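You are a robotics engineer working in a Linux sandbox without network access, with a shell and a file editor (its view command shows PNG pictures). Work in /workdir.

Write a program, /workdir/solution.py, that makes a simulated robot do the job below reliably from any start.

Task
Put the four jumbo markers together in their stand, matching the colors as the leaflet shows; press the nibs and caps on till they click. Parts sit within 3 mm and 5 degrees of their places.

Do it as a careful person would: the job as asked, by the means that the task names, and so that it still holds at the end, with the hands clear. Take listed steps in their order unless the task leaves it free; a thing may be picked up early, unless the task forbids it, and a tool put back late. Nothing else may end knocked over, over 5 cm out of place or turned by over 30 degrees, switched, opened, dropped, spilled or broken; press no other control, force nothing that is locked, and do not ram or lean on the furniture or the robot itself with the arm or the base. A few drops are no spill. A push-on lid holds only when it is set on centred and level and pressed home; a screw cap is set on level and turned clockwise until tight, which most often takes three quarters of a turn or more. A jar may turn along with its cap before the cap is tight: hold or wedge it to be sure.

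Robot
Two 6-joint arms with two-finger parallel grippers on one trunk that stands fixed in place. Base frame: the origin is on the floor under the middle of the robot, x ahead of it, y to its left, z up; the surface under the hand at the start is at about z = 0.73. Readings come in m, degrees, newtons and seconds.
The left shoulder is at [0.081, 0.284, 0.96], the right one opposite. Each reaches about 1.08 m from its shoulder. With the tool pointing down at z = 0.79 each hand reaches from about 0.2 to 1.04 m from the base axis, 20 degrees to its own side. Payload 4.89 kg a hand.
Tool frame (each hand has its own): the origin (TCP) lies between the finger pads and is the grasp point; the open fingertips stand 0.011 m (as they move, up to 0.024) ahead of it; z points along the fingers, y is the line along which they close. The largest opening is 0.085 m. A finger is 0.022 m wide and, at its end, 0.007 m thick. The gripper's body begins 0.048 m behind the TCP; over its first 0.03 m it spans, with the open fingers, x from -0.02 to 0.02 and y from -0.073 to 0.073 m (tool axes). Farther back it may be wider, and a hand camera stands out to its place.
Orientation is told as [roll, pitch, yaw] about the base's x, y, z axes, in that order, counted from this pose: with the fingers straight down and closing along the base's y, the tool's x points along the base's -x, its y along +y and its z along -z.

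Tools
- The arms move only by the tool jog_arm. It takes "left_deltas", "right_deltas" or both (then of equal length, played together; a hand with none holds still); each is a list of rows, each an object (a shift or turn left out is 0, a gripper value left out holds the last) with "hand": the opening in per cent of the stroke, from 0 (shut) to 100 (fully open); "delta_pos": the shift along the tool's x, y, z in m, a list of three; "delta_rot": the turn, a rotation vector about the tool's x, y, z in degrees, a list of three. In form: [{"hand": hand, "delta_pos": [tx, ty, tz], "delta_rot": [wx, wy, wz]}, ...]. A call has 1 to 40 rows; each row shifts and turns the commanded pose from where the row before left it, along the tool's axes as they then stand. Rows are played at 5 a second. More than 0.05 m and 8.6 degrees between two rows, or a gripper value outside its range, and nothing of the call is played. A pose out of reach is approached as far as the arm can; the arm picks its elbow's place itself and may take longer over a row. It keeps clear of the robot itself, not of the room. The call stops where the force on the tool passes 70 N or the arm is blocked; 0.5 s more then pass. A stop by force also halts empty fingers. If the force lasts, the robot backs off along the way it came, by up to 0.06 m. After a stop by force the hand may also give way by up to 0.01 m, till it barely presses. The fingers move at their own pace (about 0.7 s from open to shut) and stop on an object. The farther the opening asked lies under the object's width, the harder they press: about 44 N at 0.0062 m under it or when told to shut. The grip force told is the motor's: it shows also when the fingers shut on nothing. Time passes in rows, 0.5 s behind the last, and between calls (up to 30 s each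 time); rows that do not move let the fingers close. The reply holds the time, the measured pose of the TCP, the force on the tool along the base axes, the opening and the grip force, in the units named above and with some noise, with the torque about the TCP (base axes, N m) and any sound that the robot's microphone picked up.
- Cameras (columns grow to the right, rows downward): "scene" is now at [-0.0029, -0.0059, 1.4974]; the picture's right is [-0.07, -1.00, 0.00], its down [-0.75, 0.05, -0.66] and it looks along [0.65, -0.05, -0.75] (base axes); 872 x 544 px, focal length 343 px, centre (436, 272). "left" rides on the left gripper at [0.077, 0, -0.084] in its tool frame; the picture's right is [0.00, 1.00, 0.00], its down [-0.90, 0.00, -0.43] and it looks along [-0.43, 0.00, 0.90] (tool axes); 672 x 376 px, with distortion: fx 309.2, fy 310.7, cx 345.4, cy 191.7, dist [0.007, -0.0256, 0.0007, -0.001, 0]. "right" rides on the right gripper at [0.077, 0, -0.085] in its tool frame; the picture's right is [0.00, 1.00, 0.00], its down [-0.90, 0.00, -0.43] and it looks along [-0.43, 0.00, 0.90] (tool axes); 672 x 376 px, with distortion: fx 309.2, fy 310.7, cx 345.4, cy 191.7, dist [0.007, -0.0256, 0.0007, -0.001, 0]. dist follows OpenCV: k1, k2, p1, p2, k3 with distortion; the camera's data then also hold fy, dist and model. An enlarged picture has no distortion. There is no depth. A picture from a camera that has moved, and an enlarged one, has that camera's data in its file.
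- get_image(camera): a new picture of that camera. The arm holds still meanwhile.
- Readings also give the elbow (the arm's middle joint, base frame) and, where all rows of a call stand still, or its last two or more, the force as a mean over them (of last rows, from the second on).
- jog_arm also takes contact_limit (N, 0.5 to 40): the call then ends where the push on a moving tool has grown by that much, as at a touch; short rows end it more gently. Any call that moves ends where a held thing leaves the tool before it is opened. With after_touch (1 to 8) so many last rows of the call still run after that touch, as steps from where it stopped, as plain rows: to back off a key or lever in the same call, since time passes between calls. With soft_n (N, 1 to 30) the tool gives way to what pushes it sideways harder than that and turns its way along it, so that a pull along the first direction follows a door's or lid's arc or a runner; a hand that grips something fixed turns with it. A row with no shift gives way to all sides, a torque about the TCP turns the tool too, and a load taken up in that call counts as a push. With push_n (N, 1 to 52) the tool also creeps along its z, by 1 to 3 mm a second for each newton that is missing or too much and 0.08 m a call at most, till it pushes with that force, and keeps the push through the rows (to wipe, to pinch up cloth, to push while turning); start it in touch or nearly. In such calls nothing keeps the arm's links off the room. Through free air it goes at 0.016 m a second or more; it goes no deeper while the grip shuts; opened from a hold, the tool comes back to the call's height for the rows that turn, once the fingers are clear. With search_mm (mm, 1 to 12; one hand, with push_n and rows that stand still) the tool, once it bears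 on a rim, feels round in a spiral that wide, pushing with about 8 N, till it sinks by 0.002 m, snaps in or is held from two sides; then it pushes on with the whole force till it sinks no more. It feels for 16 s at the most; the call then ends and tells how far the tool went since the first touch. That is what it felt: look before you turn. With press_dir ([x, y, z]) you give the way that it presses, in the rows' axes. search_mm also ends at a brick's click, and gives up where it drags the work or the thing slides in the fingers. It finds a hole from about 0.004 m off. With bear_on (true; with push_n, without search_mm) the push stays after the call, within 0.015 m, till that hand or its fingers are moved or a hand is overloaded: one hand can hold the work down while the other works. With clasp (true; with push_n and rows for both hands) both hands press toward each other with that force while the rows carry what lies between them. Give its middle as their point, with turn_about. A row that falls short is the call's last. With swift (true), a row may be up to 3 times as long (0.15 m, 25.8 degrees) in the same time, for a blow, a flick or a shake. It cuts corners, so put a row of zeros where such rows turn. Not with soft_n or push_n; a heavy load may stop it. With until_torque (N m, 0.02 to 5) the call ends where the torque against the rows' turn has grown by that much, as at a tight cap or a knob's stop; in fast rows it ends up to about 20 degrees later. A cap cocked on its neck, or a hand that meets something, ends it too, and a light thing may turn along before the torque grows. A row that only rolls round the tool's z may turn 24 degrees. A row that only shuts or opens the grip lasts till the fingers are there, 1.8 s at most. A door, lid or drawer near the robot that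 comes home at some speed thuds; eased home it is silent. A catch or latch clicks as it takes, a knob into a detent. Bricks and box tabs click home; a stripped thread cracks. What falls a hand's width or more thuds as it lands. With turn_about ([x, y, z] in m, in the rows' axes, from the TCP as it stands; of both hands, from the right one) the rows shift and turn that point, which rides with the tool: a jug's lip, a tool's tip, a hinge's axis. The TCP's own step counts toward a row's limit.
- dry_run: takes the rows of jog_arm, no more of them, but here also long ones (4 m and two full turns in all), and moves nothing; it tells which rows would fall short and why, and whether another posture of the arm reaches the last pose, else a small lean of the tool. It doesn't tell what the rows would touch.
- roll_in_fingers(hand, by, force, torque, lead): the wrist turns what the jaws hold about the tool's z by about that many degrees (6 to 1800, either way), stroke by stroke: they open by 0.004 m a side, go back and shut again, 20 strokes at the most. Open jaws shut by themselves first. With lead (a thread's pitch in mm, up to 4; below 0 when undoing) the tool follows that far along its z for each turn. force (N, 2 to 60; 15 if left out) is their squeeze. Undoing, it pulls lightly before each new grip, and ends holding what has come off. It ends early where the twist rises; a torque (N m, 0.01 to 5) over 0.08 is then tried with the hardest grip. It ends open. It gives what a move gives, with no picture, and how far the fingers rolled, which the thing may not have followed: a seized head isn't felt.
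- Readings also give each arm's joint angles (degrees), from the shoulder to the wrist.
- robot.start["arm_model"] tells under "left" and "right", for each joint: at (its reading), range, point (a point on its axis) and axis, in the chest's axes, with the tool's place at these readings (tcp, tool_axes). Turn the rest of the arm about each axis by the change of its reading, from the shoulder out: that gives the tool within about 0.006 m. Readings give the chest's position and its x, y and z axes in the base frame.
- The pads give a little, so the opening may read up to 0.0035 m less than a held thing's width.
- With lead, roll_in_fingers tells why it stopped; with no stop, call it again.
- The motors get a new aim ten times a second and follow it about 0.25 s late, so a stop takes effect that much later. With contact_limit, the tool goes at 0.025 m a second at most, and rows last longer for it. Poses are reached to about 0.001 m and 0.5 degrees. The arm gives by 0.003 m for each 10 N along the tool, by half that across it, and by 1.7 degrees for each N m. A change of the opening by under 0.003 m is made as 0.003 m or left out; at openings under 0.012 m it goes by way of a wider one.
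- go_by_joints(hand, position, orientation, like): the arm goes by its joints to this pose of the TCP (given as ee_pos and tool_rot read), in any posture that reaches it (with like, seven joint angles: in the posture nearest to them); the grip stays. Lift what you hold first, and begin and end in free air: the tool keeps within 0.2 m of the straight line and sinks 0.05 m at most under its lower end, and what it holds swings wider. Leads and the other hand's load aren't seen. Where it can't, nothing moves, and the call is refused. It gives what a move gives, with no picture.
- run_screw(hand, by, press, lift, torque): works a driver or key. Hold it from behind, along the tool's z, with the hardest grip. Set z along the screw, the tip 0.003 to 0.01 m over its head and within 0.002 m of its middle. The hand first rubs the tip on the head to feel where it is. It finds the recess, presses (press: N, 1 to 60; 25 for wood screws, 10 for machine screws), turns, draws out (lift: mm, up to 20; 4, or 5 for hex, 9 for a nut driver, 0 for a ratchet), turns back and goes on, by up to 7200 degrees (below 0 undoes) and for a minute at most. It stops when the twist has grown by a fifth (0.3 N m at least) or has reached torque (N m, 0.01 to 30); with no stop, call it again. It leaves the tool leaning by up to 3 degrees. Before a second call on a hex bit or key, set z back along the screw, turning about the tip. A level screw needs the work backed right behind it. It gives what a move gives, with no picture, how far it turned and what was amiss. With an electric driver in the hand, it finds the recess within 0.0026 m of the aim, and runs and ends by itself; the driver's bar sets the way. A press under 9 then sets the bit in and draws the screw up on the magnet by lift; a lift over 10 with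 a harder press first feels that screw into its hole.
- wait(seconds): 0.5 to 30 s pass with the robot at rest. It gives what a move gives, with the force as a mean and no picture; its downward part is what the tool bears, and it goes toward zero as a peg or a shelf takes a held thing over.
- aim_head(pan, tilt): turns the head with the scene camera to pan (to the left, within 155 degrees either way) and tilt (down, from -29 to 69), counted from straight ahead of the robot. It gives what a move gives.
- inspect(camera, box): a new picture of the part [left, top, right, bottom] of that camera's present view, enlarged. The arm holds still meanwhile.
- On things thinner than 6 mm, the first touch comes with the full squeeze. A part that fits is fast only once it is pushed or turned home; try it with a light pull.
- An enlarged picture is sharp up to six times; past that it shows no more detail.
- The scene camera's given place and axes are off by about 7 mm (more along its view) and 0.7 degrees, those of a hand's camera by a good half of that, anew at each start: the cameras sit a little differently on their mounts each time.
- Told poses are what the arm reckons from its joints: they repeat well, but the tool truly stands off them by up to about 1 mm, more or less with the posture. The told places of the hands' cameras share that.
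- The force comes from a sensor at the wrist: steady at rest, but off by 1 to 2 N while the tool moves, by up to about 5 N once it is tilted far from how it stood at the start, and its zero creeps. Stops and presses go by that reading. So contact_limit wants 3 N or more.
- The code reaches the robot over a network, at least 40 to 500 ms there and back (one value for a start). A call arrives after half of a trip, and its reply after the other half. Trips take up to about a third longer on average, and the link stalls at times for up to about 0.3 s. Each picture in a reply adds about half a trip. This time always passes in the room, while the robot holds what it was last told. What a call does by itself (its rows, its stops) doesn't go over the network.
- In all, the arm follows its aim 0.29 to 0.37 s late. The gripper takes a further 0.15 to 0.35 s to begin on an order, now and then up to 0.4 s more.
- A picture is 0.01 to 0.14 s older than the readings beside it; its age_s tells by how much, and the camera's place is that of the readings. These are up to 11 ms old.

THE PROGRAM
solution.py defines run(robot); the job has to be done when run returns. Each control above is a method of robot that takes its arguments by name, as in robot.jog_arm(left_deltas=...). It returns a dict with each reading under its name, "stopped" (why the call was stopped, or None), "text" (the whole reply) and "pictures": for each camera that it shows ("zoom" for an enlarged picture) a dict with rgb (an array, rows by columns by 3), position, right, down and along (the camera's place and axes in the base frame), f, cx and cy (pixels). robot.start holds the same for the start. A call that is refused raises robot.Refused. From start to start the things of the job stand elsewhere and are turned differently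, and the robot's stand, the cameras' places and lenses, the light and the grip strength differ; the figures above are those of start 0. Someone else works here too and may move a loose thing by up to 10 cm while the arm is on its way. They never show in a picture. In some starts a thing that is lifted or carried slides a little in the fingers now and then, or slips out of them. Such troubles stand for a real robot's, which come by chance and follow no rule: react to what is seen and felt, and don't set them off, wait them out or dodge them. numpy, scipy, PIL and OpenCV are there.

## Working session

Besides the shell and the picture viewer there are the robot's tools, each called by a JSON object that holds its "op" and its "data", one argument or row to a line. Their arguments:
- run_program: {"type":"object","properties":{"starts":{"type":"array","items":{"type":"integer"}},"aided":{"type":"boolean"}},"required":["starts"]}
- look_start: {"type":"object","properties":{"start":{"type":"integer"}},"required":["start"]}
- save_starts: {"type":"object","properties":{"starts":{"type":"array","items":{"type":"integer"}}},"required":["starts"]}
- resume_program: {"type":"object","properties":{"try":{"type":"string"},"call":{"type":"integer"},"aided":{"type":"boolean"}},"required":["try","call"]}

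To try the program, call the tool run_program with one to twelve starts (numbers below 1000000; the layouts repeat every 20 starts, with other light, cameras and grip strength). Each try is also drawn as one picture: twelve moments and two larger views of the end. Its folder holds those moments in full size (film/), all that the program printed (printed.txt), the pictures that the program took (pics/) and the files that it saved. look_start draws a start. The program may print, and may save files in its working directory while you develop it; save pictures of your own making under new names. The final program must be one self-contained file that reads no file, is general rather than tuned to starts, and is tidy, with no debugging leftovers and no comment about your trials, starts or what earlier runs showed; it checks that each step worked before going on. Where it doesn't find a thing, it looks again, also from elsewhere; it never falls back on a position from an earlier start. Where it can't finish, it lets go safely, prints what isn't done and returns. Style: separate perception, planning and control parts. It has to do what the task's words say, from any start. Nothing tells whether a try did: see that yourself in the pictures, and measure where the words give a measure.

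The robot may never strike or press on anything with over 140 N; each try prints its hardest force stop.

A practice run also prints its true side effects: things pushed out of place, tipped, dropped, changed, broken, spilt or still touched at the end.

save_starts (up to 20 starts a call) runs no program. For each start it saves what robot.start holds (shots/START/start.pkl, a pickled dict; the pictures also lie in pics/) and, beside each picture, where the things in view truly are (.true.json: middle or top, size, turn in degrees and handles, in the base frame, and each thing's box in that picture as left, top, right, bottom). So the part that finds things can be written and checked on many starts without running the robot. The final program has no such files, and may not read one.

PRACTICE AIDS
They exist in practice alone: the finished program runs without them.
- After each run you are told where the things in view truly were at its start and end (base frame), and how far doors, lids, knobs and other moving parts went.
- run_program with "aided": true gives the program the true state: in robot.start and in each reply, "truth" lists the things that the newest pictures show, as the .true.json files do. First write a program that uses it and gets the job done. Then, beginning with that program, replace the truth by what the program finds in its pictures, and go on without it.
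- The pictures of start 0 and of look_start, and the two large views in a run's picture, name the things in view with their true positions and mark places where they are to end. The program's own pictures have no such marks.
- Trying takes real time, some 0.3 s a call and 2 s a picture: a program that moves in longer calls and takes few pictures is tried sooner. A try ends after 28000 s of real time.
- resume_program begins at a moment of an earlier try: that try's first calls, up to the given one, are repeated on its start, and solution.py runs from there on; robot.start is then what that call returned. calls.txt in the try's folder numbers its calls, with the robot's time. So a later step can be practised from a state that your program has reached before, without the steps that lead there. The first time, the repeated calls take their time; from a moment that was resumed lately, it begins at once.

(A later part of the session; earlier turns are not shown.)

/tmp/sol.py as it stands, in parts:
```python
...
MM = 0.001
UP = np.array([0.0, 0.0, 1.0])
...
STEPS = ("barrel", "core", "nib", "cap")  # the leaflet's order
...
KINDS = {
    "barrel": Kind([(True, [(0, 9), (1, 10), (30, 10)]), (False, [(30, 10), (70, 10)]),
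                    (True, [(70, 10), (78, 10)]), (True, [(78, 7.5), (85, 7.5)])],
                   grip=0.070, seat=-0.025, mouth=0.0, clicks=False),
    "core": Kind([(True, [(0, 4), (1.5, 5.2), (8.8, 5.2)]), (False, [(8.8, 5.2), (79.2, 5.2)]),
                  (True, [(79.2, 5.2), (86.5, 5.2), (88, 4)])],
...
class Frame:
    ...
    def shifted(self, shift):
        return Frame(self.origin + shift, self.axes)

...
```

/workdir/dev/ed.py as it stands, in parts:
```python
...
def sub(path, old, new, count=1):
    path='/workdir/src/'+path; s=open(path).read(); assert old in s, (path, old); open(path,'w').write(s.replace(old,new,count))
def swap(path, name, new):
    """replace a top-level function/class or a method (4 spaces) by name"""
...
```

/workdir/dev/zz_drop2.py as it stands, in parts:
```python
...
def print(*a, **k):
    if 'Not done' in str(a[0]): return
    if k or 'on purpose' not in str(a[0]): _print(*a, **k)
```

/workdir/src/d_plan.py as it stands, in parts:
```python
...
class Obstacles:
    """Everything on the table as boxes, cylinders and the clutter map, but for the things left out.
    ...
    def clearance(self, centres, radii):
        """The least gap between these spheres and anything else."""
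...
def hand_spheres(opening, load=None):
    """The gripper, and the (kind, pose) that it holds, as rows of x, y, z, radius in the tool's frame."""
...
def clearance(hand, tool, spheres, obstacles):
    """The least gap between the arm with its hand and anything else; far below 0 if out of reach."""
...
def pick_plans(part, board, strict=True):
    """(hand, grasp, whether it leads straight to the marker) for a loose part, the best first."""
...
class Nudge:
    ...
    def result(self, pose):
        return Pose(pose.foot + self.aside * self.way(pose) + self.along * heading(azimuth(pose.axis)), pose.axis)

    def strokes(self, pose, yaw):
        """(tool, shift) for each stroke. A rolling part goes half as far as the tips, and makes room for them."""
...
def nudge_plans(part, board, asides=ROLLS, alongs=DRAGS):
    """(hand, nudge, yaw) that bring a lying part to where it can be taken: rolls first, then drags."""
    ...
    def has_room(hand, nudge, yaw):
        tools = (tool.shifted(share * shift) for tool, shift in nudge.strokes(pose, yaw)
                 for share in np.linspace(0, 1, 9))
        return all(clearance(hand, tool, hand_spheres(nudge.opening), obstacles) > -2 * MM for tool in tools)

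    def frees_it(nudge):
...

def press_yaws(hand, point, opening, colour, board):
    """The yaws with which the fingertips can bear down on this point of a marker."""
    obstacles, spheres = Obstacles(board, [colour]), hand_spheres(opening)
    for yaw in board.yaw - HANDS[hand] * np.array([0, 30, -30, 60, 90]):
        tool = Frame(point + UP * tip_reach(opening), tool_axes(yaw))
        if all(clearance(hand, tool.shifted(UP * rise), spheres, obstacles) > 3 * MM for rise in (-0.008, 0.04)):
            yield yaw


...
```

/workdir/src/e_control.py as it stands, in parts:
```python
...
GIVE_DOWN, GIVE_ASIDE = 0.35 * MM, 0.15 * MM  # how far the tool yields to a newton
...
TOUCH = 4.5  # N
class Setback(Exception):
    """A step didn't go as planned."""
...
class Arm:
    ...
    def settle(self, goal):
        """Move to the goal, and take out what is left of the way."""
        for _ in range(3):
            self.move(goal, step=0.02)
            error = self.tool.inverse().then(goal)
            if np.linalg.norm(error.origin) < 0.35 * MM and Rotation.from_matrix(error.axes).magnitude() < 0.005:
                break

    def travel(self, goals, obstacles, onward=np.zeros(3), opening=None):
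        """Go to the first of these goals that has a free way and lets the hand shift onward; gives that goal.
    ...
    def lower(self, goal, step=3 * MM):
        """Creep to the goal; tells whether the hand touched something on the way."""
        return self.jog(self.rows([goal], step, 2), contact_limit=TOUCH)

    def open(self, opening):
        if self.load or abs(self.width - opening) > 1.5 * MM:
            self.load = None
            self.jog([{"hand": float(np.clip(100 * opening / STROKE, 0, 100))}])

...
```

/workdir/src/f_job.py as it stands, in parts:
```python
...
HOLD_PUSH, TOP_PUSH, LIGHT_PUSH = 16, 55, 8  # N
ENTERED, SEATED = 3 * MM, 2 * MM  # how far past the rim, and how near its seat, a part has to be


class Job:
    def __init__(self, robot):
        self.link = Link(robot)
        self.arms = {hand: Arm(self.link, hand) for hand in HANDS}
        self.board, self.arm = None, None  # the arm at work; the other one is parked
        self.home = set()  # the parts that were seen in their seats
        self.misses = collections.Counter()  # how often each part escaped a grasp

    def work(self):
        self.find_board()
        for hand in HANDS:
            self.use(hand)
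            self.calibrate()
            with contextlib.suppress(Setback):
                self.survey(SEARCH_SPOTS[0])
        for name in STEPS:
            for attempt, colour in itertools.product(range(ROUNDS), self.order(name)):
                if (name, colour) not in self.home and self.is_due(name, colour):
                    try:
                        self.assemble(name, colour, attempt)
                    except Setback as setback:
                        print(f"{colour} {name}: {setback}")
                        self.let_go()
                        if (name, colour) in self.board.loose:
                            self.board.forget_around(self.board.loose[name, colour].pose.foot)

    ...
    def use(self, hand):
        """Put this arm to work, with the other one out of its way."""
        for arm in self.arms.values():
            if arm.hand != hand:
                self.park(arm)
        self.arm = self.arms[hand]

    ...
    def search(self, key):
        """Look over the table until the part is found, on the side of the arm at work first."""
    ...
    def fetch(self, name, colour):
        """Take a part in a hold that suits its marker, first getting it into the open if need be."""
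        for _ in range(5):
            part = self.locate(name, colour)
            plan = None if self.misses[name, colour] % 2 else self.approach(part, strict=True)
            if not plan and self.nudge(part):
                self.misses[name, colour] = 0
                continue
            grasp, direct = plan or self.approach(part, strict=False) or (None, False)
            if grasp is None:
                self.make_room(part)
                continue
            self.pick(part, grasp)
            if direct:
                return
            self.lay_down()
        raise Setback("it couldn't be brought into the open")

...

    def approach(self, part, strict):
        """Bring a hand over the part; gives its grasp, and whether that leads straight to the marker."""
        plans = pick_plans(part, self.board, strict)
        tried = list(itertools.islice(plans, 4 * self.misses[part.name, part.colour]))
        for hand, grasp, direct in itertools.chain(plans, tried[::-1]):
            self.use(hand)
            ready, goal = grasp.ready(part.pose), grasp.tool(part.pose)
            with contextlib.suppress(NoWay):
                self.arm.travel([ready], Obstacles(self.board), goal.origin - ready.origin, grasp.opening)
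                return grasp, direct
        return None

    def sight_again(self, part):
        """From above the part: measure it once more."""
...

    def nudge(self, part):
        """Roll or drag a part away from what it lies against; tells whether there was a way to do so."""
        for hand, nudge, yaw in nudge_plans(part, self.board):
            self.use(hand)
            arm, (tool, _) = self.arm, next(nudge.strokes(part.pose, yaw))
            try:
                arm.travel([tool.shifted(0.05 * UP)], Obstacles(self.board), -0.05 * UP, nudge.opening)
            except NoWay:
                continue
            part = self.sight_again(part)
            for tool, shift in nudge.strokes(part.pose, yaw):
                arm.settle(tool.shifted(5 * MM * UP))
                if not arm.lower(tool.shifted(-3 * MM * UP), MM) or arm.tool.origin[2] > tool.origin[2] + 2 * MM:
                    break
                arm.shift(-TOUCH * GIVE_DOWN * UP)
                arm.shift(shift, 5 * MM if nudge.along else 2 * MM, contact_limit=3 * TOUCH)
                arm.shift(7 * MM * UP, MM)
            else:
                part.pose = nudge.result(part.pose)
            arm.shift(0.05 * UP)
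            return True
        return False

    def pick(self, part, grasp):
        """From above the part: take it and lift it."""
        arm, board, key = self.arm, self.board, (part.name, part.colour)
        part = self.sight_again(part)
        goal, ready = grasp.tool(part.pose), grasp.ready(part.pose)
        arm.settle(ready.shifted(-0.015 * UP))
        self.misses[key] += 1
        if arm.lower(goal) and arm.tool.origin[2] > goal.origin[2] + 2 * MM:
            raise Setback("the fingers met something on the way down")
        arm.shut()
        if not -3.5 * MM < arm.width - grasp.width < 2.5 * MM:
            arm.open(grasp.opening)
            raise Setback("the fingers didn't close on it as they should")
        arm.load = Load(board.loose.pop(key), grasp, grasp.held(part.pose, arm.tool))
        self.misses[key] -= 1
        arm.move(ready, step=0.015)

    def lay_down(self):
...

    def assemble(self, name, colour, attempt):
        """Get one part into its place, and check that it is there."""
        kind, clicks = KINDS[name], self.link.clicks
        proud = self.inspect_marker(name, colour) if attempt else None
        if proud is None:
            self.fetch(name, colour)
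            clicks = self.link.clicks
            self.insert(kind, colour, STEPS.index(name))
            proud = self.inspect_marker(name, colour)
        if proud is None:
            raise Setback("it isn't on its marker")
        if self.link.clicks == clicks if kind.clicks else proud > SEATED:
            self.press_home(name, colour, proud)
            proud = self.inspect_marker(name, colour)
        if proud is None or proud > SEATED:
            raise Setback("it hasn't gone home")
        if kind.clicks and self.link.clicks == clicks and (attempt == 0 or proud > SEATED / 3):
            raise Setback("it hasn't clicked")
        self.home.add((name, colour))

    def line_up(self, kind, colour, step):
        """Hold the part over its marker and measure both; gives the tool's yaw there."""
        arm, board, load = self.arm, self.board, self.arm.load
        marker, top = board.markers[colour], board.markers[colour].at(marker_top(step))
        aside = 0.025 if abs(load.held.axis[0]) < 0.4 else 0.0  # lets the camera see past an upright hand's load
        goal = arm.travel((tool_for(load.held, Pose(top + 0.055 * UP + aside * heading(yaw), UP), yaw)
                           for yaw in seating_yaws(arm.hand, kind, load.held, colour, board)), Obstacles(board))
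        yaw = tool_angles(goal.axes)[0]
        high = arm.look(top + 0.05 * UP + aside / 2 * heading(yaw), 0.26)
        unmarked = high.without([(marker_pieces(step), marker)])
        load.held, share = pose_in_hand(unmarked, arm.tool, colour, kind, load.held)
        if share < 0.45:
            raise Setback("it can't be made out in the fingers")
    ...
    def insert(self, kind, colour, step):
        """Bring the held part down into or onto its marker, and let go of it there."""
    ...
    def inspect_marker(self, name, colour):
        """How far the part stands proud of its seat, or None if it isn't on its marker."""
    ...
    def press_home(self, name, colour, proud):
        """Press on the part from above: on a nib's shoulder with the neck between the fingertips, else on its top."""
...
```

```bash
cd /workdir; d=$(ls -d runs/*_start413 | tail -1); echo $d; grep -v "seen \|!! wrong" $d/log.txt | tr -s ' ' | cut -c1-190 | head -70
```

```text
runs/040_start413
 819.6 #4 board [626. -3. 777.] 0.0
 840.0 #18 cal [4, 4, 4, 4] [ 72.4 1.7 -82.5] [615.3 5.1 776.8] res 0.09
 865.8 #35 cal [3, 4, 4, 4] [ 76.6 -0.6 -81.6] [615.1 5.9 777.2] res 0.07
 869.7 #38 == yellow core 0
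 884.5 #46 orient yellow core [144.9 199.8 -41.7] az -91 lean 90.1 0.99 err [ 0.1 -0.2 0. ] tilt 90 
 884.5 #46 roll_out [144.9 199.8 -41.7] az -91 lean 90.1
 896.1 #48 l [132. 102.4 62.2] [119.9 30.1 -0.2] F [ 1.3 -1.4 0.3] w 50.3 [] []
 900.9 #49 l [148.6 155.5 34.6] [-0.9 -0. 0. ] F [ 0.6 -0.6 0. ] w 50.3 [] []
 900.9 #50 refine 50 [144.9 199.4 -41.3] az -91 lean 90.3 moved [ 0.1 -0.4 0.2] 0.99 err [ 0.2 -0.5 0.3] tilt 90
 903.3 #51 l [148.5 155.8 -9.8] [-0.9 -0. 0. ] F [ 0.8 -0.3 1.1] w 50.3 [] []
 904.9 #52 l [148.8 154.7 -10.6] [-0.4 -0. 0. ] F [0.5 0.2 1. ] w 50.3 [] []
 906.4 #53 l [147.8 155.7 -9.8] [-0.9 -0. 0. ] F [ 0.8 -0.1 0.5] w 50.3 [] []
 909.3 #54 l [148.8 155.7 -15.2] [-0.9 -0.1 -0. ] F [ 0.4 -0.1 2.5] w 50.3 ['contac'] stopped in row 10 (left hand): touch by as muc []
 910.9 #55 l [148.9 155.7 -15.2] [-0.9 -0. 0. ] F [-0.1 -0.2 5.7] w 50.3 [] []
 915.5 #56 l [149.4 230. -15.4] [-0.9 -0. -0.2] F [-0.2 -1.8 3.6] w 50.7 ['contac'] []
 918.2 #57 l [149. 231. -9.7] [-0.9 -0. 0. ] F [ 0.5 -1.1 -0.1] w 50.3 [] []
 920.2 #58 l [149. 231.1 40.1] [-0.9 -0. 0. ] F [ 0.5 -0.6 0. ] w 50.3 [] []
 920.2 #58 rolled True
 933.7 #65 orient yellow core [146.8 250.4 -41.8] az -91 lean 90.2 0.99 err [ 0.3 0.4 -0.1] tilt 90 
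 933.7 #65 roll_out [146.8 250.4 -41.8] az -91 lean 90.2
 939.9 #67 l [179.5 299.8 62.1] [-45.4 30.1 0.1] F [ 0.6 0.7 -0.5] w 50.3 [] []
 942.9 #68 l [146.2 206.3 34.5] [-0.9 -0. 0.1] F [ 0.2 -0.3 0.6] w 50.3 [] []
 942.9 #69 refine 69 [146.7 249.6 -41.3] az -91 lean 90.4 moved [ 0.1 -0.8 0.2] 1.00 err [ 0.3 -0.4 0.3] tilt 90
 945.3 #70 l [146.8 205.4 -10. ] [-0.9 -0. 0.1] F [1.4 0.2 0.6] w 50.3 [] []
 946.9 #71 l [146.8 205.4 -9.9] [-0.6 -0. -0.2] F [0.9 0.2 0.8] w 50.3 [] []
 948.4 #72 l [146.8 205.4 -9.9] [-0.6 -0. -0.2] F [0.8 0.2 0.5] w 50.3 [] []
 951.1 #73 l [146.3 206.1 -15.1] [-0.6 -0. 0.2] F [ 0.9 -0.1 2. ] w 50.3 ['contac'] stopped in row 10 (left hand): touch by as muc []
 952.7 #74 l [146.5 206.1 -15.2] [-0.6 0.1 0.1] F [0.5 0.6 5.3] w 50.3 [] []
 955.1 #75 l [146.5 230. -15.1] [-0.6 0.1 0.1] F [ 1.2 -3.1 5.7] w 50.3 ['contac'] []
 957.9 #76 l [146.6 231.4 -9.8] [-0.6 0.1 0.3] F [ 0.6 -0.7 -0.4] w 50.3 [] []
 959.9 #77 l [146.5 231.1 39.9] [-0.6 0.1 0.3] F [ 0.3 -0.6 0. ] w 50.3 [] []
 959.9 #77 rolled True
 973.0 #84 orient yellow core [147.5 266.4 -41.9] az -91 lean 90.2 0.99 err [ 1.2 0.4 -0.2] tilt 90 
 973.0 #84 roll_out [147.5 266.4 -41.9] az -91 lean 90.2
 979.0 #86 l [180.6 300. 61.9] [-44.9 30. -0.5] F [0.6 1.3 0.1] w 50.3 [] []
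 981.9 #87 l [147.4 221.7 33.7] [-0.7 -0. 0.2] F [ 0.3 0.9 -0.1] w 50.3 [] []
 981.9 #88 refine 88 [147.4 266. -41.3] az -91 lean 90.4 moved [-0. -0.4 0.3] 0.99 err [1.1 0. 0.2] tilt 90
 984.4 #89 l [147.3 222.6 -9.7] [-0.7 -0. 0.2] F [0.3 0.1 1. ] w 50.3 [] []
 985.9 #90 l [147.4 221.7 -10.7] [-0.7 -0. -0.3] F [0.8 0.1 0.7] w 50.3 [] []
 987.5 #91 l [147.2 221.8 -9.6] [-0.7 -0. 0.2] F [0.5 0. 0.5] w 50.3 [] []
 990.2 #92 l [147.5 221.8 -15.3] [-0.7 -0. 0.1] F [0.7 0.5 1.5] w 50.3 ['contac'] stopped in row 10 (left hand): touch by as muc []
 991.8 #93 l [147.7 221.8 -15.3] [-0.7 0.1 0.1] F [-0.4 0.7 4.5] w 50.3 [] []
 994.2 #94 l [147.7 246.1 -15.4] [-0.7 0.1 0. ] F [ 1.3 -3.1 5.7] w 50.3 ['contac'] []
 996.9 #95 l [147.5 247.2 -9.7] [-0.7 -0. 0.2] F [0.4 0.3 0.5] w 50.3 [] []
 998.9 #96 l [147.4 247.1 40.2] [-0.7 -0. 0.2] F [ 0.2 0.5 -0.4] w 50.3 [] []
 998.9 #96 rolled True
1012.6 #103 orient yellow core [148.1 284.3 -41.7] az -91 lean 90.2 1.00 err [ 0.8 0.3 -0. ] tilt 90 
1012.6 #103 roll_out [148.1 284.3 -41.7] az -91 lean 90.2
1017.4 #105 l [181.8 315.9 61.5] [-45.4 29.9 0. ] F [0.5 0.9 0.1] w 50.3 [] []
1020.4 #106 l [155.5 240. 34.9] [-1. 0.2 -0.2] F [1.5 0.2 0.5] w 50.3 [] []
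1020.4 #107 refine 107 [148.2 283.8 -41.2] az -91 lean 90.3 moved [ 0.1 -0.5 0.3] 1.00 err [ 0.9 -0.2 0.4] tilt 90
1022.9 #108 l [155. 240.1 -10.8] [-1. 0.2 -0.2] F [ 0.6 -0.7 0.5] w 50.3 [] []
1024.4 #109 l [155.1 239.8 -9.5] [-1. -0.3 0.4] F [ 1.2 -0.6 0.7] w 50.3 [] []
1026.0 #110 l [155. 239.8 -10. ] [-0.7 0.2 0. ] F [0.4 0.7 0.4] w 50.3 [] []
1028.8 #111 l [155.5 240.1 -15.2] [-0.7 0.1 0.1] F [0.7 0.3 0.9] w 50.3 ['contac'] stopped in row 10 (left hand): touch by as muc []
1030.4 #112 l [155.8 240.1 -15.2] [-0.7 0.2 0.1] F [0.3 0.4 4.5] w 50.3 [] []
1032.3 #113 l [160. 240.1 -15. ] [-0.7 0.2 0.1] F [0.2 0.5 4.5] w 50.3 ['contac'] []
1035.1 #114 l [159.9 239.8 -9.9] [-0.7 0.2 0. ] F [ 1. -0.2 -0.3] w 50.3 [] []
1036.7 #115 l [155.5 240.4 -10.1] [-0.7 0.2 0. ] F [ 0.5 0.7 -0.5] w 50.3 [] []
1038.3 #116 l [155.4 239.3 -10. ] [-1.2 -0.3 0. ] F [1.1 0.9 0.3] w 50.3 [] []
1039.8 #117 l [154.1 239.4 -10.1] [-0.7 0.2 0. ] F [1.5 0. 0.4] w 50.3 [] []
1042.5 #118 l [155.5 239.9 -15.3] [-0.7 0.2 0. ] F [0.2 0.1 1.4] w 50.3 ['contac'] stopped in row 9 (left hand): touch by as much []
1044.0 #119 l [155.6 239.9 -15.2] [-0.7 0.2 0.1] F [-0.4 0.2 5.2] w 50.3 [] []
1046.4 #120 l [163.7 239.4 -15.1] [-0.7 0.1 0. ] F [-1.3 -0.2 5. ] w 50.3 ['contac'] []
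1049.2 #121 l [164.2 239.7 -10.1] [-0.7 0.2 0. ] F [0.8 0.4 0.2] w 50.3 [] []
1050.7 #122 l [155.3 240.3 -10. ] [-1.2 -0.3 0. ] F [0.7 0.1 0.3] w 50.3 [] []
1052.3 #123 l [154.8 239.4 -10. ] [-0.7 0.2 0. ] F [ 1.3 -0.4 0.4] w 50.3 [] []
1053.8 #124 l [154.9 239.4 -10. ] [-1. -0.1 0. ] F [0.8 0.2 0.1] w 50.3 [] []
1056.7 #125 l [155.3 239.2 -15.2] [-1. -0.1 0.1] F [ 0.2 -0.5 1.8] w 50.3 ['contac'] stopped in row 10 (left hand): touch by as muc []
1058.3 #126 l [155.5 239.2 -15.1] [-1. -0.1 0.1] F [-0.3 -0.2 5.3] w 50.3 [] []
```

```bash
cd /workdir; cat > solution.py <<'EOF'
import numpy as np, re
def run(robot):
    r = robot.start
    for h in ("left", "right"):
        print(h, np.round(r[h + "_ee_pos"], 4), np.round(r[h + "_tool_rot"], 1), "F", np.round(r[h + "_ft_force"], 1), "T", np.round(r[h + "_torque"], 2), "w", r[h + "_width"], r.get("stopped"))
    h = "left" if r["left_ee_pos"][2] < r["right_ee_pos"][2] else "right"
    robot.get_image(camera=h)
    robot.inspect(camera="scene", box=[300, 150, 560, 312])
    r = robot.wait(seconds=0.5)
    print(np.round(r[h + "_ee_pos"], 4), "F", np.round(r[h + "_ft_force"], 1))
EOF
```

```text
(no output)
```

{"op": "resume_program", "data": {
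  "try": "025_start413",
  "call": 439,
  "aided": true
}}

```text
start 413: the program ran to its end; ended at 798 s after 3 calls; force stops 0; side effects: jm board is still touched; picture: runs/041_start413/film.png
truly, at the start (base frame, m): pink jumbo barrel middle [0.685, 0.278, 0.789], turned -90.0 degrees; pink ink core middle [0.685, -0.324, 0.791], turned -90.0 degrees; yellow jumbo barrel middle [0.685, 0.166, 0.789], turned -90.0 degrees; yellow ink core middle [0.685, -0.156, 0.791], turned -90.0 degrees; green jumbo barrel middle [0.685, 0.334, 0.789], turned -90.0 degrees; green ink core middle [0.685, -0.268, 0.791], turned -90.0 degrees; blue jumbo barrel middle [0.685, 0.222, 0.789], turned -90.0 degrees; blue ink core middle [0.685, -0.212, 0.791], turned -90.0 degrees; pink jumbo nib middle [0.514, 0.216, 0.757], turned 162.0 degrees; pink jumbo cap middle [0.558, 0.077, 0.757], turned 2.0 degrees; yellow jumbo nib middle [0.592, 0.182, 0.757], turned 101.0 degrees; yellow jumbo cap middle [0.498, -0.292, 0.757], turned -68.0 degrees; green jumbo nib middle [0.575, 0.306, 0.757], turned -100.0 degrees; green jumbo cap middle [0.702, -0.397, 0.74], turned -48.0 degrees; blue jumbo nib middle [0.717, 0.237, 0.757], turned -117.0 degrees; blue jumbo cap middle [0.627, -0.416, 0.74], turned 138.0 degrees
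truly, at the end (base frame, m): pink jumbo barrel middle [0.615, 0.09, 0.794], turned -90.0 degrees; pink ink core middle [0.615, 0.091, 0.804], turned -90.0 degrees; yellow jumbo barrel middle [0.614, 0.033, 0.794], turned -90.0 degrees; yellow ink core middle [0.761, 0.16, 0.735], turned -1.0 degrees; green jumbo barrel middle [0.614, -0.022, 0.794], turned -89.0 degrees; green ink core middle [0.615, -0.022, 0.804], turned -89.0 degrees; blue jumbo barrel middle [0.614, -0.078, 0.794], turned -91.0 degrees; blue ink core middle [0.614, -0.078, 0.804], turned -118.0 degrees; pink jumbo nib middle [0.514, 0.218, 0.757], turned 73.0 degrees; pink jumbo cap middle [0.558, 0.08, 0.757], turned 91.0 degrees; yellow jumbo nib middle [0.594, 0.182, 0.757], turned 14.0 degrees; yellow jumbo cap middle [0.5, -0.292, 0.757], turned 9.0 degrees; green jumbo nib middle [0.577, 0.306, 0.757], turned -13.0 degrees; green jumbo cap middle [0.702, -0.397, 0.74], turned -48.0 degrees; blue jumbo nib middle [0.719, 0.236, 0.757], turned -29.0 degrees; blue jumbo cap middle [0.627, -0.416, 0.74], turned 138.0 degrees
left [0.7615 0.1596 0.7682] [-0.4  0.  -0.6] F [1.2 0.  2.1] T [0.09 0.18 0.  ] w 0.0503 stopped in row 5 (left hand): the force on the tool changed by as much as was asked; the commanded pose now lies on the row's line, as far along as the tool got
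right [ 0.3594 -0.3553  1.1976] [0.1 0.  0. ] F [-0.3 -0.9 -0.5] T [ 0.1  -0.04 -0.03] w 0.0853 stopped in row 5 (left hand): the force on the tool changed by as much as was asked; the commanded pose now lies on the row's line, as far along as the tool got
[0.7615 0.1593 0.7684] F [1.5 0.  2.5]
```

```bash
cd /workdir; for f in $(ls -d runs/0*/ | awk -F_ '!s[$1]++'); do echo -n "$f "; grep -h -m1 "^HOLD_PUSH\|^PUSH\|_PUSH.*=" $f/solution.py 2>/dev/null; echo; done | grep -v '^$' | head -30 | cut -c1-120; python - <<'EOF'
import re,glob,numpy as np
# force just before a snap, in hand or by top press
F={'hand':[], 'top':[]}
for f in glob.glob('runs/02[0-4]*/log.txt'):
    mode='hand'; last=0
    for l in open(f):
        if '==' in l: mode='hand'
        if 'top press' in l: mode='top'
        m=re.search(r'F \[\s*(\S+)\s+(\S+)\s+(\S+?)\s*\]',l)
        if m:
            z=float(m.group(3))
            if 'snap' in l: F[mode].append(max(z,last))
            last=z
for k,v in F.items(): print(k,len(v),np.round(np.percentile(v,[0,10,25,50,75,90,100]),1))
EOF
```

```text
runs/002_start1/ 
runs/003_start0/ 
runs/004_start2/ 
runs/005_start2/ 
runs/006_start2/ 
runs/007_start2/ 
runs/008_start101/ 
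runs/009_start101/ 
runs/010_start103/ 
runs/011_start112/ 
runs/012_start201/ HOLD_PUSH, TOP_PUSH, LIGHT_PUSH = 16, 55, 8  # N
runs/013_start201/ HOLD_PUSH, TOP_PUSH, LIGHT_PUSH = 16, 55, 8  # N
runs/015_start202/ HOLD_PUSH, TOP_PUSH, LIGHT_PUSH = 16, 55, 8  # N
runs/016_start220/ HOLD_PUSH, TOP_PUSH, LIGHT_PUSH = 16, 55, 8  # N
runs/017_start241/ HOLD_PUSH, TOP_PUSH, LIGHT_PUSH = 16, 55, 8  # N
runs/018_start241/ HOLD_PUSH, TOP_PUSH, LIGHT_PUSH = 16, 55, 8  # N
runs/019_start243/ HOLD_PUSH, TOP_PUSH, LIGHT_PUSH = 16, 55, 8  # N
runs/020_start241/ HOLD_PUSH, TOP_PUSH, LIGHT_PUSH = 16, 55, 8  # N
runs/021_start241/ HOLD_PUSH, TOP_PUSH, LIGHT_PUSH = 16, 55, 8  # N
runs/022_start243/ HOLD_PUSH, TOP_PUSH, LIGHT_PUSH = 16, 55, 8  # N
runs/023_start321/ HOLD_PUSH, TOP_PUSH, LIGHT_PUSH = 16, 55, 8  # N
runs/024_start327/ HOLD_PUSH, TOP_PUSH, LIGHT_PUSH = 16, 55, 8  # N
runs/025_start400/ HOLD_PUSH, TOP_PUSH, LIGHT_PUSH = 16, 55, 8  # N
runs/026_start416/ 
runs/027_start416/ 
runs/028_start416/ 
runs/029_start416/ HOLD_PUSH, TOP_PUSH, LIGHT_PUSH = 16, 55, 8  # N
runs/030_start416/ 
runs/031_start416/ 
runs/032_start416/ 
hand 33 [ 9.4 11.  12.2 12.9 14.7 16.4 17.8]
top 62 [16.6 18.  19.3 23.2 24.9 26.4 29.5]
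```

```bash
cd /workdir; grep -h "feed(" runs/00[2-9]*/solution.py runs/01[01]*/solution.py | sort | uniq -c | cut -c1-170; d=$(ls -d runs/00[3-9]*| head -3); ls runs/008_start101; grep -h -i "push\b\|force" runs/008_start101/solution.py | grep "=" | head -8 | cut -c1-160
```

```text
calls.txt
film
film.png
pics
printed.txt
solution.py
```

```bash
cd /workdir; python - <<'EOF'
import sys; sys.path.insert(0,'/workdir/dev')
from ed import *
sub('f_job.py','HOLD_PUSH, TOP_PUSH, LIGHT_PUSH = 16, 55, 8','HOLD_PUSH, TOP_PUSH, LIGHT_PUSH = 27, 55, 8')
sub('f_job.py','''ENTERED, SEATED = 3 * MM, 2 * MM  # how far past the rim, and how near its seat, a part has to be
''','''ENTERED, SEATED = 3 * MM, 3 * MM  # how far past the rim, and how near its seat, a part has to be
CLOSED = 1 * MM  # a joint that is this tight has clicked, heard or not
SIDESTEPS = (0, 1.5 * MM, -1.5 * MM)  # for fingertips that land on an edge beside their part
''')
sub('f_job.py','''        self.misses = collections.Counter()  # how often each part escaped a grasp
''','''        self.clicked = set()  # those that were heard to click
        self.misses = collections.Counter()  # how often each part escaped a grasp
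        self.nudges = collections.Counter()  # how often each part was nudged
''')
swap('f_job.py','approach','''    def approach(self, part, strict):
        """Bring a hand over the part; gives its grasp, and whether that leads straight to the marker."""
        plans = pick_plans(part, self.board, strict)
        for hand, grasp, direct in put_last(4 * self.misses[part.name, part.colour], plans):
            self.use(hand)
            ready, goal = grasp.ready(part.pose), grasp.tool(part.pose)
            with contextlib.suppress(NoWay):
                self.arm.travel([ready], Obstacles(self.board), goal.origin - ready.origin, grasp.opening)
                return grasp, direct
        return None
''')
swap('f_job.py','nudge','''    def nudge(self, part):
        """Roll or drag a part away from what it lies against; tells whether there was a way to do so."""
        key = part.name, part.colour
        for hand, nudge, yaw in put_last(max(self.nudges[key] - 1, 0), nudge_plans(part, self.board)):
            self.use(hand)
            arm, (tool, _) = self.arm, next(nudge.strokes(part.pose, yaw))
            try:
                arm.travel([tool.shifted(0.05 * UP)], Obstacles(self.board), -0.05 * UP, nudge.opening)
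            except NoWay:
                continue
            part = self.sight_again(part)
            self.nudges[key] += 1
            for tool, shift in nudge.strokes(part.pose, yaw):
                if not any(arm.land(tool.shifted(aside * tool.axes[:, 0])) for aside in SIDESTEPS):
                    break
                arm.shift(-TOUCH * GIVE_DOWN * UP)
                arm.shift(shift, 5 * MM if nudge.along else 2 * MM, contact_limit=3 * TOUCH)
                arm.shift(7 * MM * UP, MM)
            else:
                part.pose = nudge.result(part.pose)
            arm.shift(0.05 * UP)
            return True
        return False
''')
swap('f_job.py','assemble','''    def assemble(self, name, colour, attempt):
        """Get one part into its place, and check that it is there."""
        kind, key = KINDS[name], (name, colour)
        proud = self.inspect_marker(name, colour) if attempt else None
        if proud is None:
            self.clicked.discard(key)
            self.fetch(name, colour)
            with self.listening(key):
                self.insert(kind, colour, STEPS.index(name))
            proud = self.inspect_marker(name, colour)
        if proud is None:
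            raise Setback("it isn't on its marker")
        if proud > SEATED or kind.clicks and key not in self.clicked:
            with self.listening(key):
                self.press_home(name, colour, proud)
            proud = self.inspect_marker(name, colour)
        if proud is None or proud > SEATED:
            raise Setback("it hasn't gone home")
        if kind.clicks and key not in self.clicked and (attempt == 0 or proud > CLOSED):
            raise Setback("it hasn't clicked")
        self.home.add(key)

    @contextlib.contextmanager
    def listening(self, key):
        """Take any click that is heard meanwhile for this part's."""
        clicks = self.link.clicks
        try:
            yield
        finally:
            if self.link.clicks > clicks:
                self.clicked.add(key)
''')
sub('e_control.py','''    def open(self, opening):''','''    def land(self, goal):
        """Come down from above until the hand touches something; tells whether that happened at the goal."""
        self.settle(goal.shifted(0.016 * UP))
        return self.lower(goal.shifted(-3 * MM * UP), 1.5 * MM) and self.tool.origin[2] < goal.origin[2] + 2 * MM

    def open(self, opening):''')
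sub('d_plan.py','''        return all(clearance(hand, tool, hand_spheres(nudge.opening), obstacles) > -2 * MM for tool in tools)
''','''        least = -2 * MM if abs(nudge.side) == 1 else MM  # tips that keep to one side miss what touches the other
        return all(clearance(hand, tool, hand_spheres(nudge.opening), obstacles) > least for tool in tools)
''')
sub('d_plan.py','''def press_yaws(''','''def put_last(count, plans):
    """The same plans, with so many of the first ones put last."""
    first = list(itertools.islice(plans, count))
    return itertools.chain(plans, first[::-1])


def press_yaws(''')
EOF
dev/mk.sh; python dev/lint.py; cat dev/zz_drop2.py
```

```text
1798 solution.py
0 long


# ---------------- dev experiment: the robot drops / misplaces parts itself, then recovers them
_X = {}
_insert = Job.insert
_EDGES = dict(matfar=lambda r, u: (0.135 + r, 0.33 * np.sign(u), 90, MAT_LEVEL), groove=lambda r, u: (0.135 + r, 0.12 * u, 90, MAT_LEVEL),
    leaflet=lambda r, u: (0.16 + r, 0.12 * u, 90, MAT_LEVEL), matnear=lambda r, u: (-0.185 - r, 0.3 * u, 90, MAT_LEVEL),
    matside=lambda r, u: (-0.08, (0.37 + r) * np.sign(u), 0, MAT_LEVEL), standnear=lambda r, u: (-0.027 - r, 0.03 * u, 90, 0), standfar=lambda r, u: (0.027 + r, 0.03 * u, 90, 0),
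    racknear=lambda r, u: (0.052 - r, 0.24 * np.sign(u), 90, RACK_LEVEL), rackfar=lambda r, u: (0.088 + r, 0.24 * np.sign(u), 90, RACK_LEVEL))
_EDGES['gap'] = lambda r, u: (0.043, 0.125 * np.sign(u), 90, RACK_LEVEL)
def _mess(job, kind, colour, step):
    rng, arm, board = _X['rng'], job.arm, job.board
    todo = _X['todo'].get((STEPS[step], colour))
    if not todo: return _insert(job, kind, colour, step)
    what, held, tag = todo.pop(0), arm.load.held, []
    def goals():
        for _ in range(40):
            if what == 'drop':
                y = HANDS[arm.hand] * rng.uniform(0, 0.2); x = rng.uniform(-0.04, 0.07)
                tag[:] = ['drop', round(x, 3), round(y, 3)]
                yield tool_for(held, Pose(board.frame.to_world([x, y, rng.uniform(0.1, 0.14)]), unit(UP + rng.normal(0, 0.08, 3))), board.yaw)
            else:
                e = what if what in _EDGES else rng.choice(list(_EDGES)); x, y, az, top = _EDGES[e](kind.radius + 2 * MM, HANDS[arm.hand] * rng.uniform(0, 1))
                axis = heading(board.yaw + az + rng.choice([0, 180])); pose = Pose(board.frame.to_world([x, y, board.floor(board.frame.to_world([x, y, 0]), 0) + kind.radius + 3 * MM]) - axis * kind.length / 2, unit(axis + UP * rng.uniform(0.7, 3)))
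                for yaw in (0, 180):
                    t = tool_for(held, pose, azimuth(axis) + yaw); tag[:] = [e, round(x, 3), round(y, 3)]
                    if angle_between(t.axes[:, 2], -UP) < 62 and clearance(arm.hand, t, hand_spheres(arm.width + 0.006), Obstacles(board)) > 2 * MM: yield t.shifted(0.04 * UP)
    goal = arm.travel(goals(), Obstacles(board))
    if what != 'drop': arm.settle(goal.shifted(-0.04 * UP))
    _log('MESS', STEPS[step], colour, *tag)
    arm.open(arm.width + 0.012); arm.shift(0.04 * UP)
    raise Setback('(messed up on purpose)')
Job.insert = _mess
def _work(self):
    self.find_board()
    _X['rng'] = rng = np.random.default_rng(int(abs(self.board.frame.origin[0]) * 1e6))
    _X['todo'] = {('core', 'yellow'): ['gap']}
    self.find_board = lambda: None
    self.order = lambda name: dict(barrel=['yellow', 'blue'], core=['yellow']).get(name, [])
    _old_work(self)
_old_work, Job.work = Job.work, _work
ROUNDS = 3
_print = print
def print(*a, **k):
    if 'Not done' in str(a[0]): return
    if k or 'on purpose' not in str(a[0]): _print(*a, **k)
```

```bash
cd /workdir; python - <<'EOF'
import sys; sys.path.insert(0,'/workdir/dev')
from ed import *
sub('e_control.py','goal.shifted(0.016 * UP)','goal.shifted(0.022 * UP)')
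sub('f_job.py','''        self.misses[key] -= 1
''','''        self.misses[key] -= 1
        self.nudges[key] = 0
''')
s=open('dev/zz_drop2.py').read()
s=s.replace("{('core', 'yellow'): ['gap']}","{('core', 'yellow'): ['groove'], ('barrel','blue'): ['groove'], ('nib', 'yellow'): ['groove']}").replace("core=['yellow'])","core=['yellow'], nib=['yellow'], cap=['yellow'])")
open('dev/zz_drop2.py','w').write(s)
EOF
dev/mk.sh dev/z_debug.py dev/zz_drop2.py
```

```text
1951 solution.py
```

{"op": "run_program", "data": {
  "starts": [413,416,401,404,407,412],
  "aided": true
}}

```text
start 413: the program ran to its end; ended at 1358 s after 695 calls; force stops 0; side effects: none; picture: runs/042_start413/film.png
truly, at the start (base frame, m): pink jumbo barrel middle [0.685, 0.278, 0.789], turned -90.0 degrees; pink ink core middle [0.685, -0.324, 0.791], turned -90.0 degrees; yellow jumbo barrel middle [0.685, 0.166, 0.789], turned -90.0 degrees; yellow ink core middle [0.685, -0.156, 0.791], turned -90.0 degrees; green jumbo barrel middle [0.685, 0.334, 0.789], turned -90.0 degrees; green ink core middle [0.685, -0.268, 0.791], turned -90.0 degrees; blue jumbo barrel middle [0.685, 0.222, 0.789], turned -90.0 degrees; blue ink core middle [0.685, -0.212, 0.791], turned -90.0 degrees; pink jumbo nib middle [0.514, 0.216, 0.757], turned 162.0 degrees; pink jumbo cap middle [0.558, 0.077, 0.757], turned 2.0 degrees; yellow jumbo nib middle [0.592, 0.182, 0.757], turned 101.0 degrees; yellow jumbo cap middle [0.498, -0.292, 0.757], turned -68.0 degrees; green jumbo nib middle [0.575, 0.306, 0.757], turned -100.0 degrees; green jumbo cap middle [0.702, -0.397, 0.74], turned -48.0 degrees; blue jumbo nib middle [0.717, 0.237, 0.757], turned -117.0 degrees; blue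 jumbo cap middle [0.627, -0.416, 0.74], turned 138.0 degrees
truly, at the end (base frame, m): pink jumbo barrel middle [0.685, 0.278, 0.789], turned -90.0 degrees; pink ink core middle [0.685, -0.324, 0.791], turned -90.0 degrees; yellow jumbo barrel middle [0.615, 0.033, 0.794], turned -90.0 degrees; yellow ink core middle [0.615, 0.033, 0.804], turned -24.0 degrees; green jumbo barrel middle [0.685, 0.334, 0.789], turned -90.0 degrees; green ink core middle [0.685, -0.268, 0.791], turned -90.0 degrees; blue jumbo barrel middle [0.614, -0.08, 0.794], turned 170.0 degrees; blue ink core middle [0.685, -0.212, 0.791], turned -90.0 degrees; pink jumbo nib middle [0.514, 0.218, 0.757], turned 73.0 degrees; pink jumbo cap middle [0.558, 0.08, 0.757], turned 91.0 degrees; yellow jumbo nib middle [0.615, 0.033, 0.854], turned -172.0 degrees; yellow jumbo cap middle [0.615, 0.033, 0.871], turned -171.0 degrees; green jumbo nib middle [0.577, 0.306, 0.757], turned -13.0 degrees; green jumbo cap middle [0.702, -0.397, 0.74], turned -48.0 degrees; blue jumbo nib middle [0.719, 0.236, 0.757], turned -29.0 degrees; blue jumbo cap middle [0.627, -0.416, 0.74], turned 138.0 degrees
blue barrel: it couldn't be brought into the open
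yellow core: it couldn't be brought into the open
yellow nib: the arm has no free way there
yellow cap: it slipped out of the fingers

start 416: the program ran to its end; ended at 998 s after 600 calls; force stops 0; side effects: none; picture: runs/042_start416/film.png
truly, at the start (base frame, m): pink jumbo barrel middle [0.635, 0.228, 0.789], turned -90.0 degrees; pink ink core middle [0.635, -0.374, 0.791], turned -90.0 degrees; yellow jumbo barrel middle [0.635, 0.116, 0.789], turned -90.0 degrees; yellow ink core middle [0.635, -0.206, 0.791], turned -90.0 degrees; green jumbo barrel middle [0.635, 0.284, 0.789], turned -90.0 degrees; green ink core middle [0.635, -0.318, 0.791], turned -90.0 degrees; blue jumbo barrel middle [0.635, 0.172, 0.789], turned -90.0 degrees; blue ink core middle [0.635, -0.262, 0.791], turned -90.0 degrees; pink jumbo nib middle [0.685, 0.302, 0.757], turned 74.0 degrees; pink jumbo cap middle [0.433, -0.183, 0.757], turned -118.0 degrees; yellow jumbo nib middle [0.423, 0.279, 0.757], turned 68.0 degrees; yellow jumbo cap middle [0.439, -0.323, 0.757], turned 45.0 degrees; green jumbo nib middle [0.534, 0.352, 0.74], turned 158.0 degrees; green jumbo cap middle [0.426, -0.365, 0.757], turned -117.0 degrees; blue jumbo nib middle [0.667, 0.21, 0.757], turned 123.0 degrees; blue jumbo cap middle [0.554, -0.279, 0.757], turned -46.0 degrees
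truly, at the end (base frame, m): pink jumbo barrel middle [0.635, 0.228, 0.789], turned -90.0 degrees; pink ink core middle [0.635, -0.374, 0.791], turned -90.0 degrees; yellow jumbo barrel middle [0.564, -0.017, 0.794], turned -90.0 degrees; yellow ink core middle [0.564, -0.016, 0.804], turned 79.0 degrees; green jumbo barrel middle [0.635, 0.284, 0.789], turned -90.0 degrees; green ink core middle [0.635, -0.318, 0.791], turned -90.0 degrees; blue jumbo barrel middle [0.748, 0.083, 0.74], turned -11.0 degrees; blue ink core middle [0.635, -0.262, 0.791], turned -90.0 degrees; pink jumbo nib middle [0.687, 0.302, 0.757], turned -16.0 degrees; pink jumbo cap middle [0.435, -0.185, 0.757], turned -27.0 degrees; yellow jumbo nib middle [0.564, -0.017, 0.854], turned -177.0 degrees; yellow jumbo cap middle [0.564, -0.017, 0.871], turned -169.0 degrees; green jumbo nib middle [0.534, 0.352, 0.74], turned 158.0 degrees; green jumbo cap middle [0.427, -0.366, 0.757], turned -29.0 degrees; blue jumbo nib middle [0.669, 0.211, 0.757], turned 33.0 degrees; blue jumbo cap middle [0.555, -0.277, 0.757], turned 42.0 degrees
blue barrel: the fingers met something on the way down
blue barrel: the fingers met something on the way down
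yellow core: the fingers met something on the way down
yellow nib: the arm has no free way there

start 401: the program ran to its end; ended at 835 s after 470 calls; force stops 0; side effects: none; picture: runs/042_start401/film.png
truly, at the start (base frame, m): pink jumbo barrel middle [0.585, 0.128, 0.789], turned -90.0 degrees; pink ink core middle [0.585, -0.474, 0.791], turned -90.0 degrees; yellow jumbo barrel middle [0.585, 0.016, 0.789], turned -90.0 degrees; yellow ink core middle [0.585, -0.306, 0.791], turned -90.0 degrees; green jumbo barrel middle [0.585, 0.184, 0.789], turned -90.0 degrees; green ink core middle [0.585, -0.418, 0.791], turned -90.0 degrees; blue jumbo barrel middle [0.585, 0.072, 0.789], turned -90.0 degrees; blue ink core middle [0.585, -0.362, 0.791], turned -90.0 degrees; pink jumbo nib middle [0.494, 0.12, 0.757], turned -29.0 degrees; pink jumbo cap middle [0.385, -0.187, 0.757], turned -83.0 degrees; yellow jumbo nib middle [0.377, -0.022, 0.757], turned -77.0 degrees; yellow jumbo cap middle [0.549, -0.564, 0.74], turned 138.0 degrees; green jumbo nib middle [0.539, 0.223, 0.757], turned 123.0 degrees; green jumbo cap middle [0.619, -0.55, 0.74], turned 145.0 degrees; blue jumbo nib middle [0.628, 0.207, 0.757], turned 109.0 degrees; blue jumbo cap middle [0.457, -0.556, 0.74], turned 118.0 degrees
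truly, at the end (base frame, m): pink jumbo barrel middle [0.585, 0.128, 0.789], turned -90.0 degrees; pink ink core middle [0.585, -0.474, 0.791], turned -90.0 degrees; yellow jumbo barrel middle [0.514, -0.116, 0.794], turned -90.0 degrees; yellow ink core middle [0.683, -0.145, 0.735], turned 180.0 degrees; green jumbo barrel middle [0.585, 0.184, 0.789], turned -90.0 degrees; green ink core middle [0.585, -0.418, 0.791], turned -90.0 degrees; blue jumbo barrel middle [0.432, 0.049, 0.757], turned 102.0 degrees; blue ink core middle [0.585, -0.362, 0.791], turned -90.0 degrees; pink jumbo nib middle [0.495, 0.121, 0.757], turned 61.0 degrees; pink jumbo cap middle [0.388, -0.187, 0.757], turned 8.0 degrees; yellow jumbo nib middle [0.378, -0.022, 0.757], turned 13.0 degrees; yellow jumbo cap middle [0.549, -0.564, 0.74], turned 138.0 degrees; green jumbo nib middle [0.541, 0.225, 0.757], turned 34.0 degrees; green jumbo cap middle [0.619, -0.55, 0.74], turned 145.0 degrees; blue jumbo nib middle [0.63, 0.207, 0.757], turned 20.0 degrees; blue jumbo cap middle [0.457, -0.556, 0.74], turned 118.0 degrees
blue barrel: the fingers met something on the way down
blue barrel: it slipped out of the fingers
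yellow core: the fingers met something on the way down
yellow core: the fingers met something on the way down

start 404: the program ran to its end; ended at 885 s after 497 calls; force stops 0; side effects: none; picture: runs/042_start404/film.png
truly, at the start (base frame, m): pink jumbo barrel middle [0.685, 0.228, 0.789], turned -90.0 degrees; pink ink core middle [0.685, -0.374, 0.791], turned -90.0 degrees; yellow jumbo barrel middle [0.685, 0.116, 0.789], turned -90.0 degrees; yellow ink core middle [0.685, -0.206, 0.791], turned -90.0 degrees; green jumbo barrel middle [0.685, 0.284, 0.789], turned -90.0 degrees; green ink core middle [0.685, -0.318, 0.791], turned -90.0 degrees; blue jumbo barrel middle [0.685, 0.172, 0.789], turned -90.0 degrees; blue ink core middle [0.685, -0.262, 0.791], turned -90.0 degrees; pink jumbo nib middle [0.605, 0.227, 0.757], turned -84.0 degrees; pink jumbo cap middle [0.502, -0.106, 0.757], turned -3.0 degrees; yellow jumbo nib middle [0.48, -0.013, 0.757], turned 114.0 degrees; yellow jumbo cap middle [0.527, -0.465, 0.74], turned 88.0 degrees; green jumbo nib middle [0.489, 0.146, 0.757], turned -175.0 degrees; green jumbo cap middle [0.555, -0.455, 0.74], turned 5.0 degrees; blue jumbo nib middle [0.56, 0.148, 0.757], turned 154.0 degrees; blue jumbo cap middle [0.625, -0.377, 0.757], turned 108.0 degrees
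truly, at the end (base frame, m): pink jumbo barrel middle [0.685, 0.228, 0.789], turned -90.0 degrees; pink ink core middle [0.685, -0.374, 0.791], turned -90.0 degrees; yellow jumbo barrel middle [0.615, -0.017, 0.794], turned -88.0 degrees; yellow ink core middle [0.616, -0.016, 0.804], turned 171.0 degrees; green jumbo barrel middle [0.685, 0.284, 0.789], turned -90.0 degrees; green ink core middle [0.685, -0.318, 0.791], turned -90.0 degrees; blue jumbo barrel middle [0.615, -0.129, 0.794], turned 164.0 degrees; blue ink core middle [0.685, -0.262, 0.791], turned -90.0 degrees; pink jumbo nib middle [0.607, 0.227, 0.757], turned 6.0 degrees; pink jumbo cap middle [0.502, -0.103, 0.757], turned 89.0 degrees; yellow jumbo nib middle [0.615, -0.017, 0.854], turned -178.0 degrees; yellow jumbo cap middle [0.615, -0.017, 0.871], turned -76.0 degrees; green jumbo nib middle [0.488, 0.148, 0.757], turned 96.0 degrees; green jumbo cap middle [0.555, -0.455, 0.74], turned 5.0 degrees; blue jumbo nib middle [0.561, 0.15, 0.757], turned 64.0 degrees; blue jumbo cap middle [0.627, -0.376, 0.757], turned 20.0 degrees
yellow nib: the arm has no free way there

start 407: the program ran to its end; ended at 873 s after 511 calls; force stops 0; side effects: none; picture: runs/042_start407/film.png
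truly, at the start (base frame, m): pink jumbo barrel middle [0.685, 0.328, 0.789], turned -90.0 degrees; pink ink core middle [0.685, -0.274, 0.791], turned -90.0 degrees; yellow jumbo barrel middle [0.685, 0.216, 0.789], turned -90.0 degrees; yellow ink core middle [0.685, -0.106, 0.791], turned -90.0 degrees; green jumbo barrel middle [0.685, 0.384, 0.789], turned -90.0 degrees; green ink core middle [0.685, -0.218, 0.791], turned -90.0 degrees; blue jumbo barrel middle [0.685, 0.272, 0.789], turned -90.0 degrees; blue ink core middle [0.685, -0.162, 0.791], turned -90.0 degrees; pink jumbo nib middle [0.644, 0.377, 0.757], turned 88.0 degrees; pink jumbo cap middle [0.514, 0.179, 0.757], turned 159.0 degrees; yellow jumbo nib middle [0.469, 0.352, 0.757], turned 7.0 degrees; yellow jumbo cap middle [0.494, -0.269, 0.757], turned -56.0 degrees; green jumbo nib middle [0.538, 0.463, 0.74], turned 119.0 degrees; green jumbo cap middle [0.622, -0.235, 0.757], turned 72.0 degrees; blue jumbo nib middle [0.533, 0.286, 0.757], turned 40.0 degrees; blue jumbo cap middle [0.701, -0.371, 0.74], turned 113.0 degrees
truly, at the end (base frame, m): pink jumbo barrel middle [0.685, 0.328, 0.789], turned -90.0 degrees; pink ink core middle [0.685, -0.274, 0.791], turned -90.0 degrees; yellow jumbo barrel middle [0.615, 0.084, 0.794], turned -89.0 degrees; yellow ink core middle [0.614, 0.083, 0.804], turned 124.0 degrees; green jumbo barrel middle [0.685, 0.384, 0.789], turned -90.0 degrees; green ink core middle [0.685, -0.218, 0.791], turned -90.0 degrees; blue jumbo barrel middle [0.787, 0.151, 0.74], turned 179.0 degrees; blue ink core middle [0.685, -0.162, 0.791], turned -90.0 degrees; pink jumbo nib middle [0.646, 0.377, 0.757], turned -2.0 degrees; pink jumbo cap middle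 [0.514, 0.181, 0.757], turned 70.0 degrees; yellow jumbo nib middle [0.615, 0.084, 0.854], turned 177.0 degrees; yellow jumbo cap middle [0.615, 0.084, 0.871], turned 166.0 degrees; green jumbo nib middle [0.538, 0.463, 0.74], turned 119.0 degrees; green jumbo cap middle [0.624, -0.235, 0.757], turned -16.0 degrees; blue jumbo nib middle [0.534, 0.285, 0.757], turned -49.0 degrees; blue jumbo cap middle [0.701, -0.371, 0.74], turned 113.0 degrees
blue barrel: it isn't where it was seen before
blue barrel: the fingers met something on the way down
yellow nib: the arm has no free way there

start 412: the program ran to its end; ended at 727 s after 427 calls; force stops 0; side effects: none; picture: runs/042_start412/film.png
truly, at the start (base frame, m): pink jumbo barrel middle [0.535, 0.228, 0.789], turned -90.0 degrees; pink ink core middle [0.535, -0.374, 0.791], turned -90.0 degrees; yellow jumbo barrel middle [0.535, 0.116, 0.789], turned -90.0 degrees; yellow ink core middle [0.535, -0.206, 0.791], turned -90.0 degrees; green jumbo barrel middle [0.535, 0.284, 0.789], turned -90.0 degrees; green ink core middle [0.535, -0.318, 0.791], turned -90.0 degrees; blue jumbo barrel middle [0.535, 0.172, 0.789], turned -90.0 degrees; blue ink core middle [0.535, -0.262, 0.791], turned -90.0 degrees; pink jumbo nib middle [0.375, 0.321, 0.757], turned -24.0 degrees; pink jumbo cap middle [0.351, -0.021, 0.757], turned 109.0 degrees; yellow jumbo nib middle [0.358, -0.202, 0.757], turned -142.0 degrees; yellow jumbo cap middle [0.446, -0.344, 0.757], turned 27.0 degrees; green jumbo nib middle [0.49, 0.317, 0.757], turned -44.0 degrees; green jumbo cap middle [0.582, -0.344, 0.757], turned 59.0 degrees; blue jumbo nib middle [0.634, 0.257, 0.74], turned -11.0 degrees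; blue jumbo cap middle [0.537, -0.441, 0.74], turned 132.0 degrees
truly, at the end (base frame, m): pink jumbo barrel middle [0.535, 0.228, 0.789], turned -90.0 degrees; pink ink core middle [0.535, -0.374, 0.791], turned -90.0 degrees; yellow jumbo barrel middle [0.465, -0.017, 0.794], turned -90.0 degrees; yellow ink core middle [0.323, -0.318, 0.752], turned -135.0 degrees; green jumbo barrel middle [0.535, 0.284, 0.789], turned -90.0 degrees; green ink core middle [0.535, -0.318, 0.791], turned -90.0 degrees; blue jumbo barrel middle [0.464, -0.129, 0.794], turned 135.0 degrees; blue ink core middle [0.535, -0.262, 0.791], turned -90.0 degrees; pink jumbo nib middle [0.376, 0.322, 0.757], turned 65.0 degrees; pink jumbo cap middle [0.352, -0.02, 0.757], turned 29.0 degrees; yellow jumbo nib middle [0.359, -0.203, 0.757], turned -53.0 degrees; yellow jumbo cap middle [0.447, -0.345, 0.757], turned -62.0 degrees; green jumbo nib middle [0.492, 0.318, 0.757], turned 46.0 degrees; green jumbo cap middle [0.584, -0.345, 0.757], turned -27.0 degrees; blue jumbo nib middle [0.634, 0.257, 0.74], turned -11.0 degrees; blue jumbo cap middle [0.537, -0.441, 0.74], turned 132.0 degrees
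yellow core: it isn't where it was seen before
yellow core: it isn't where it was seen before
```

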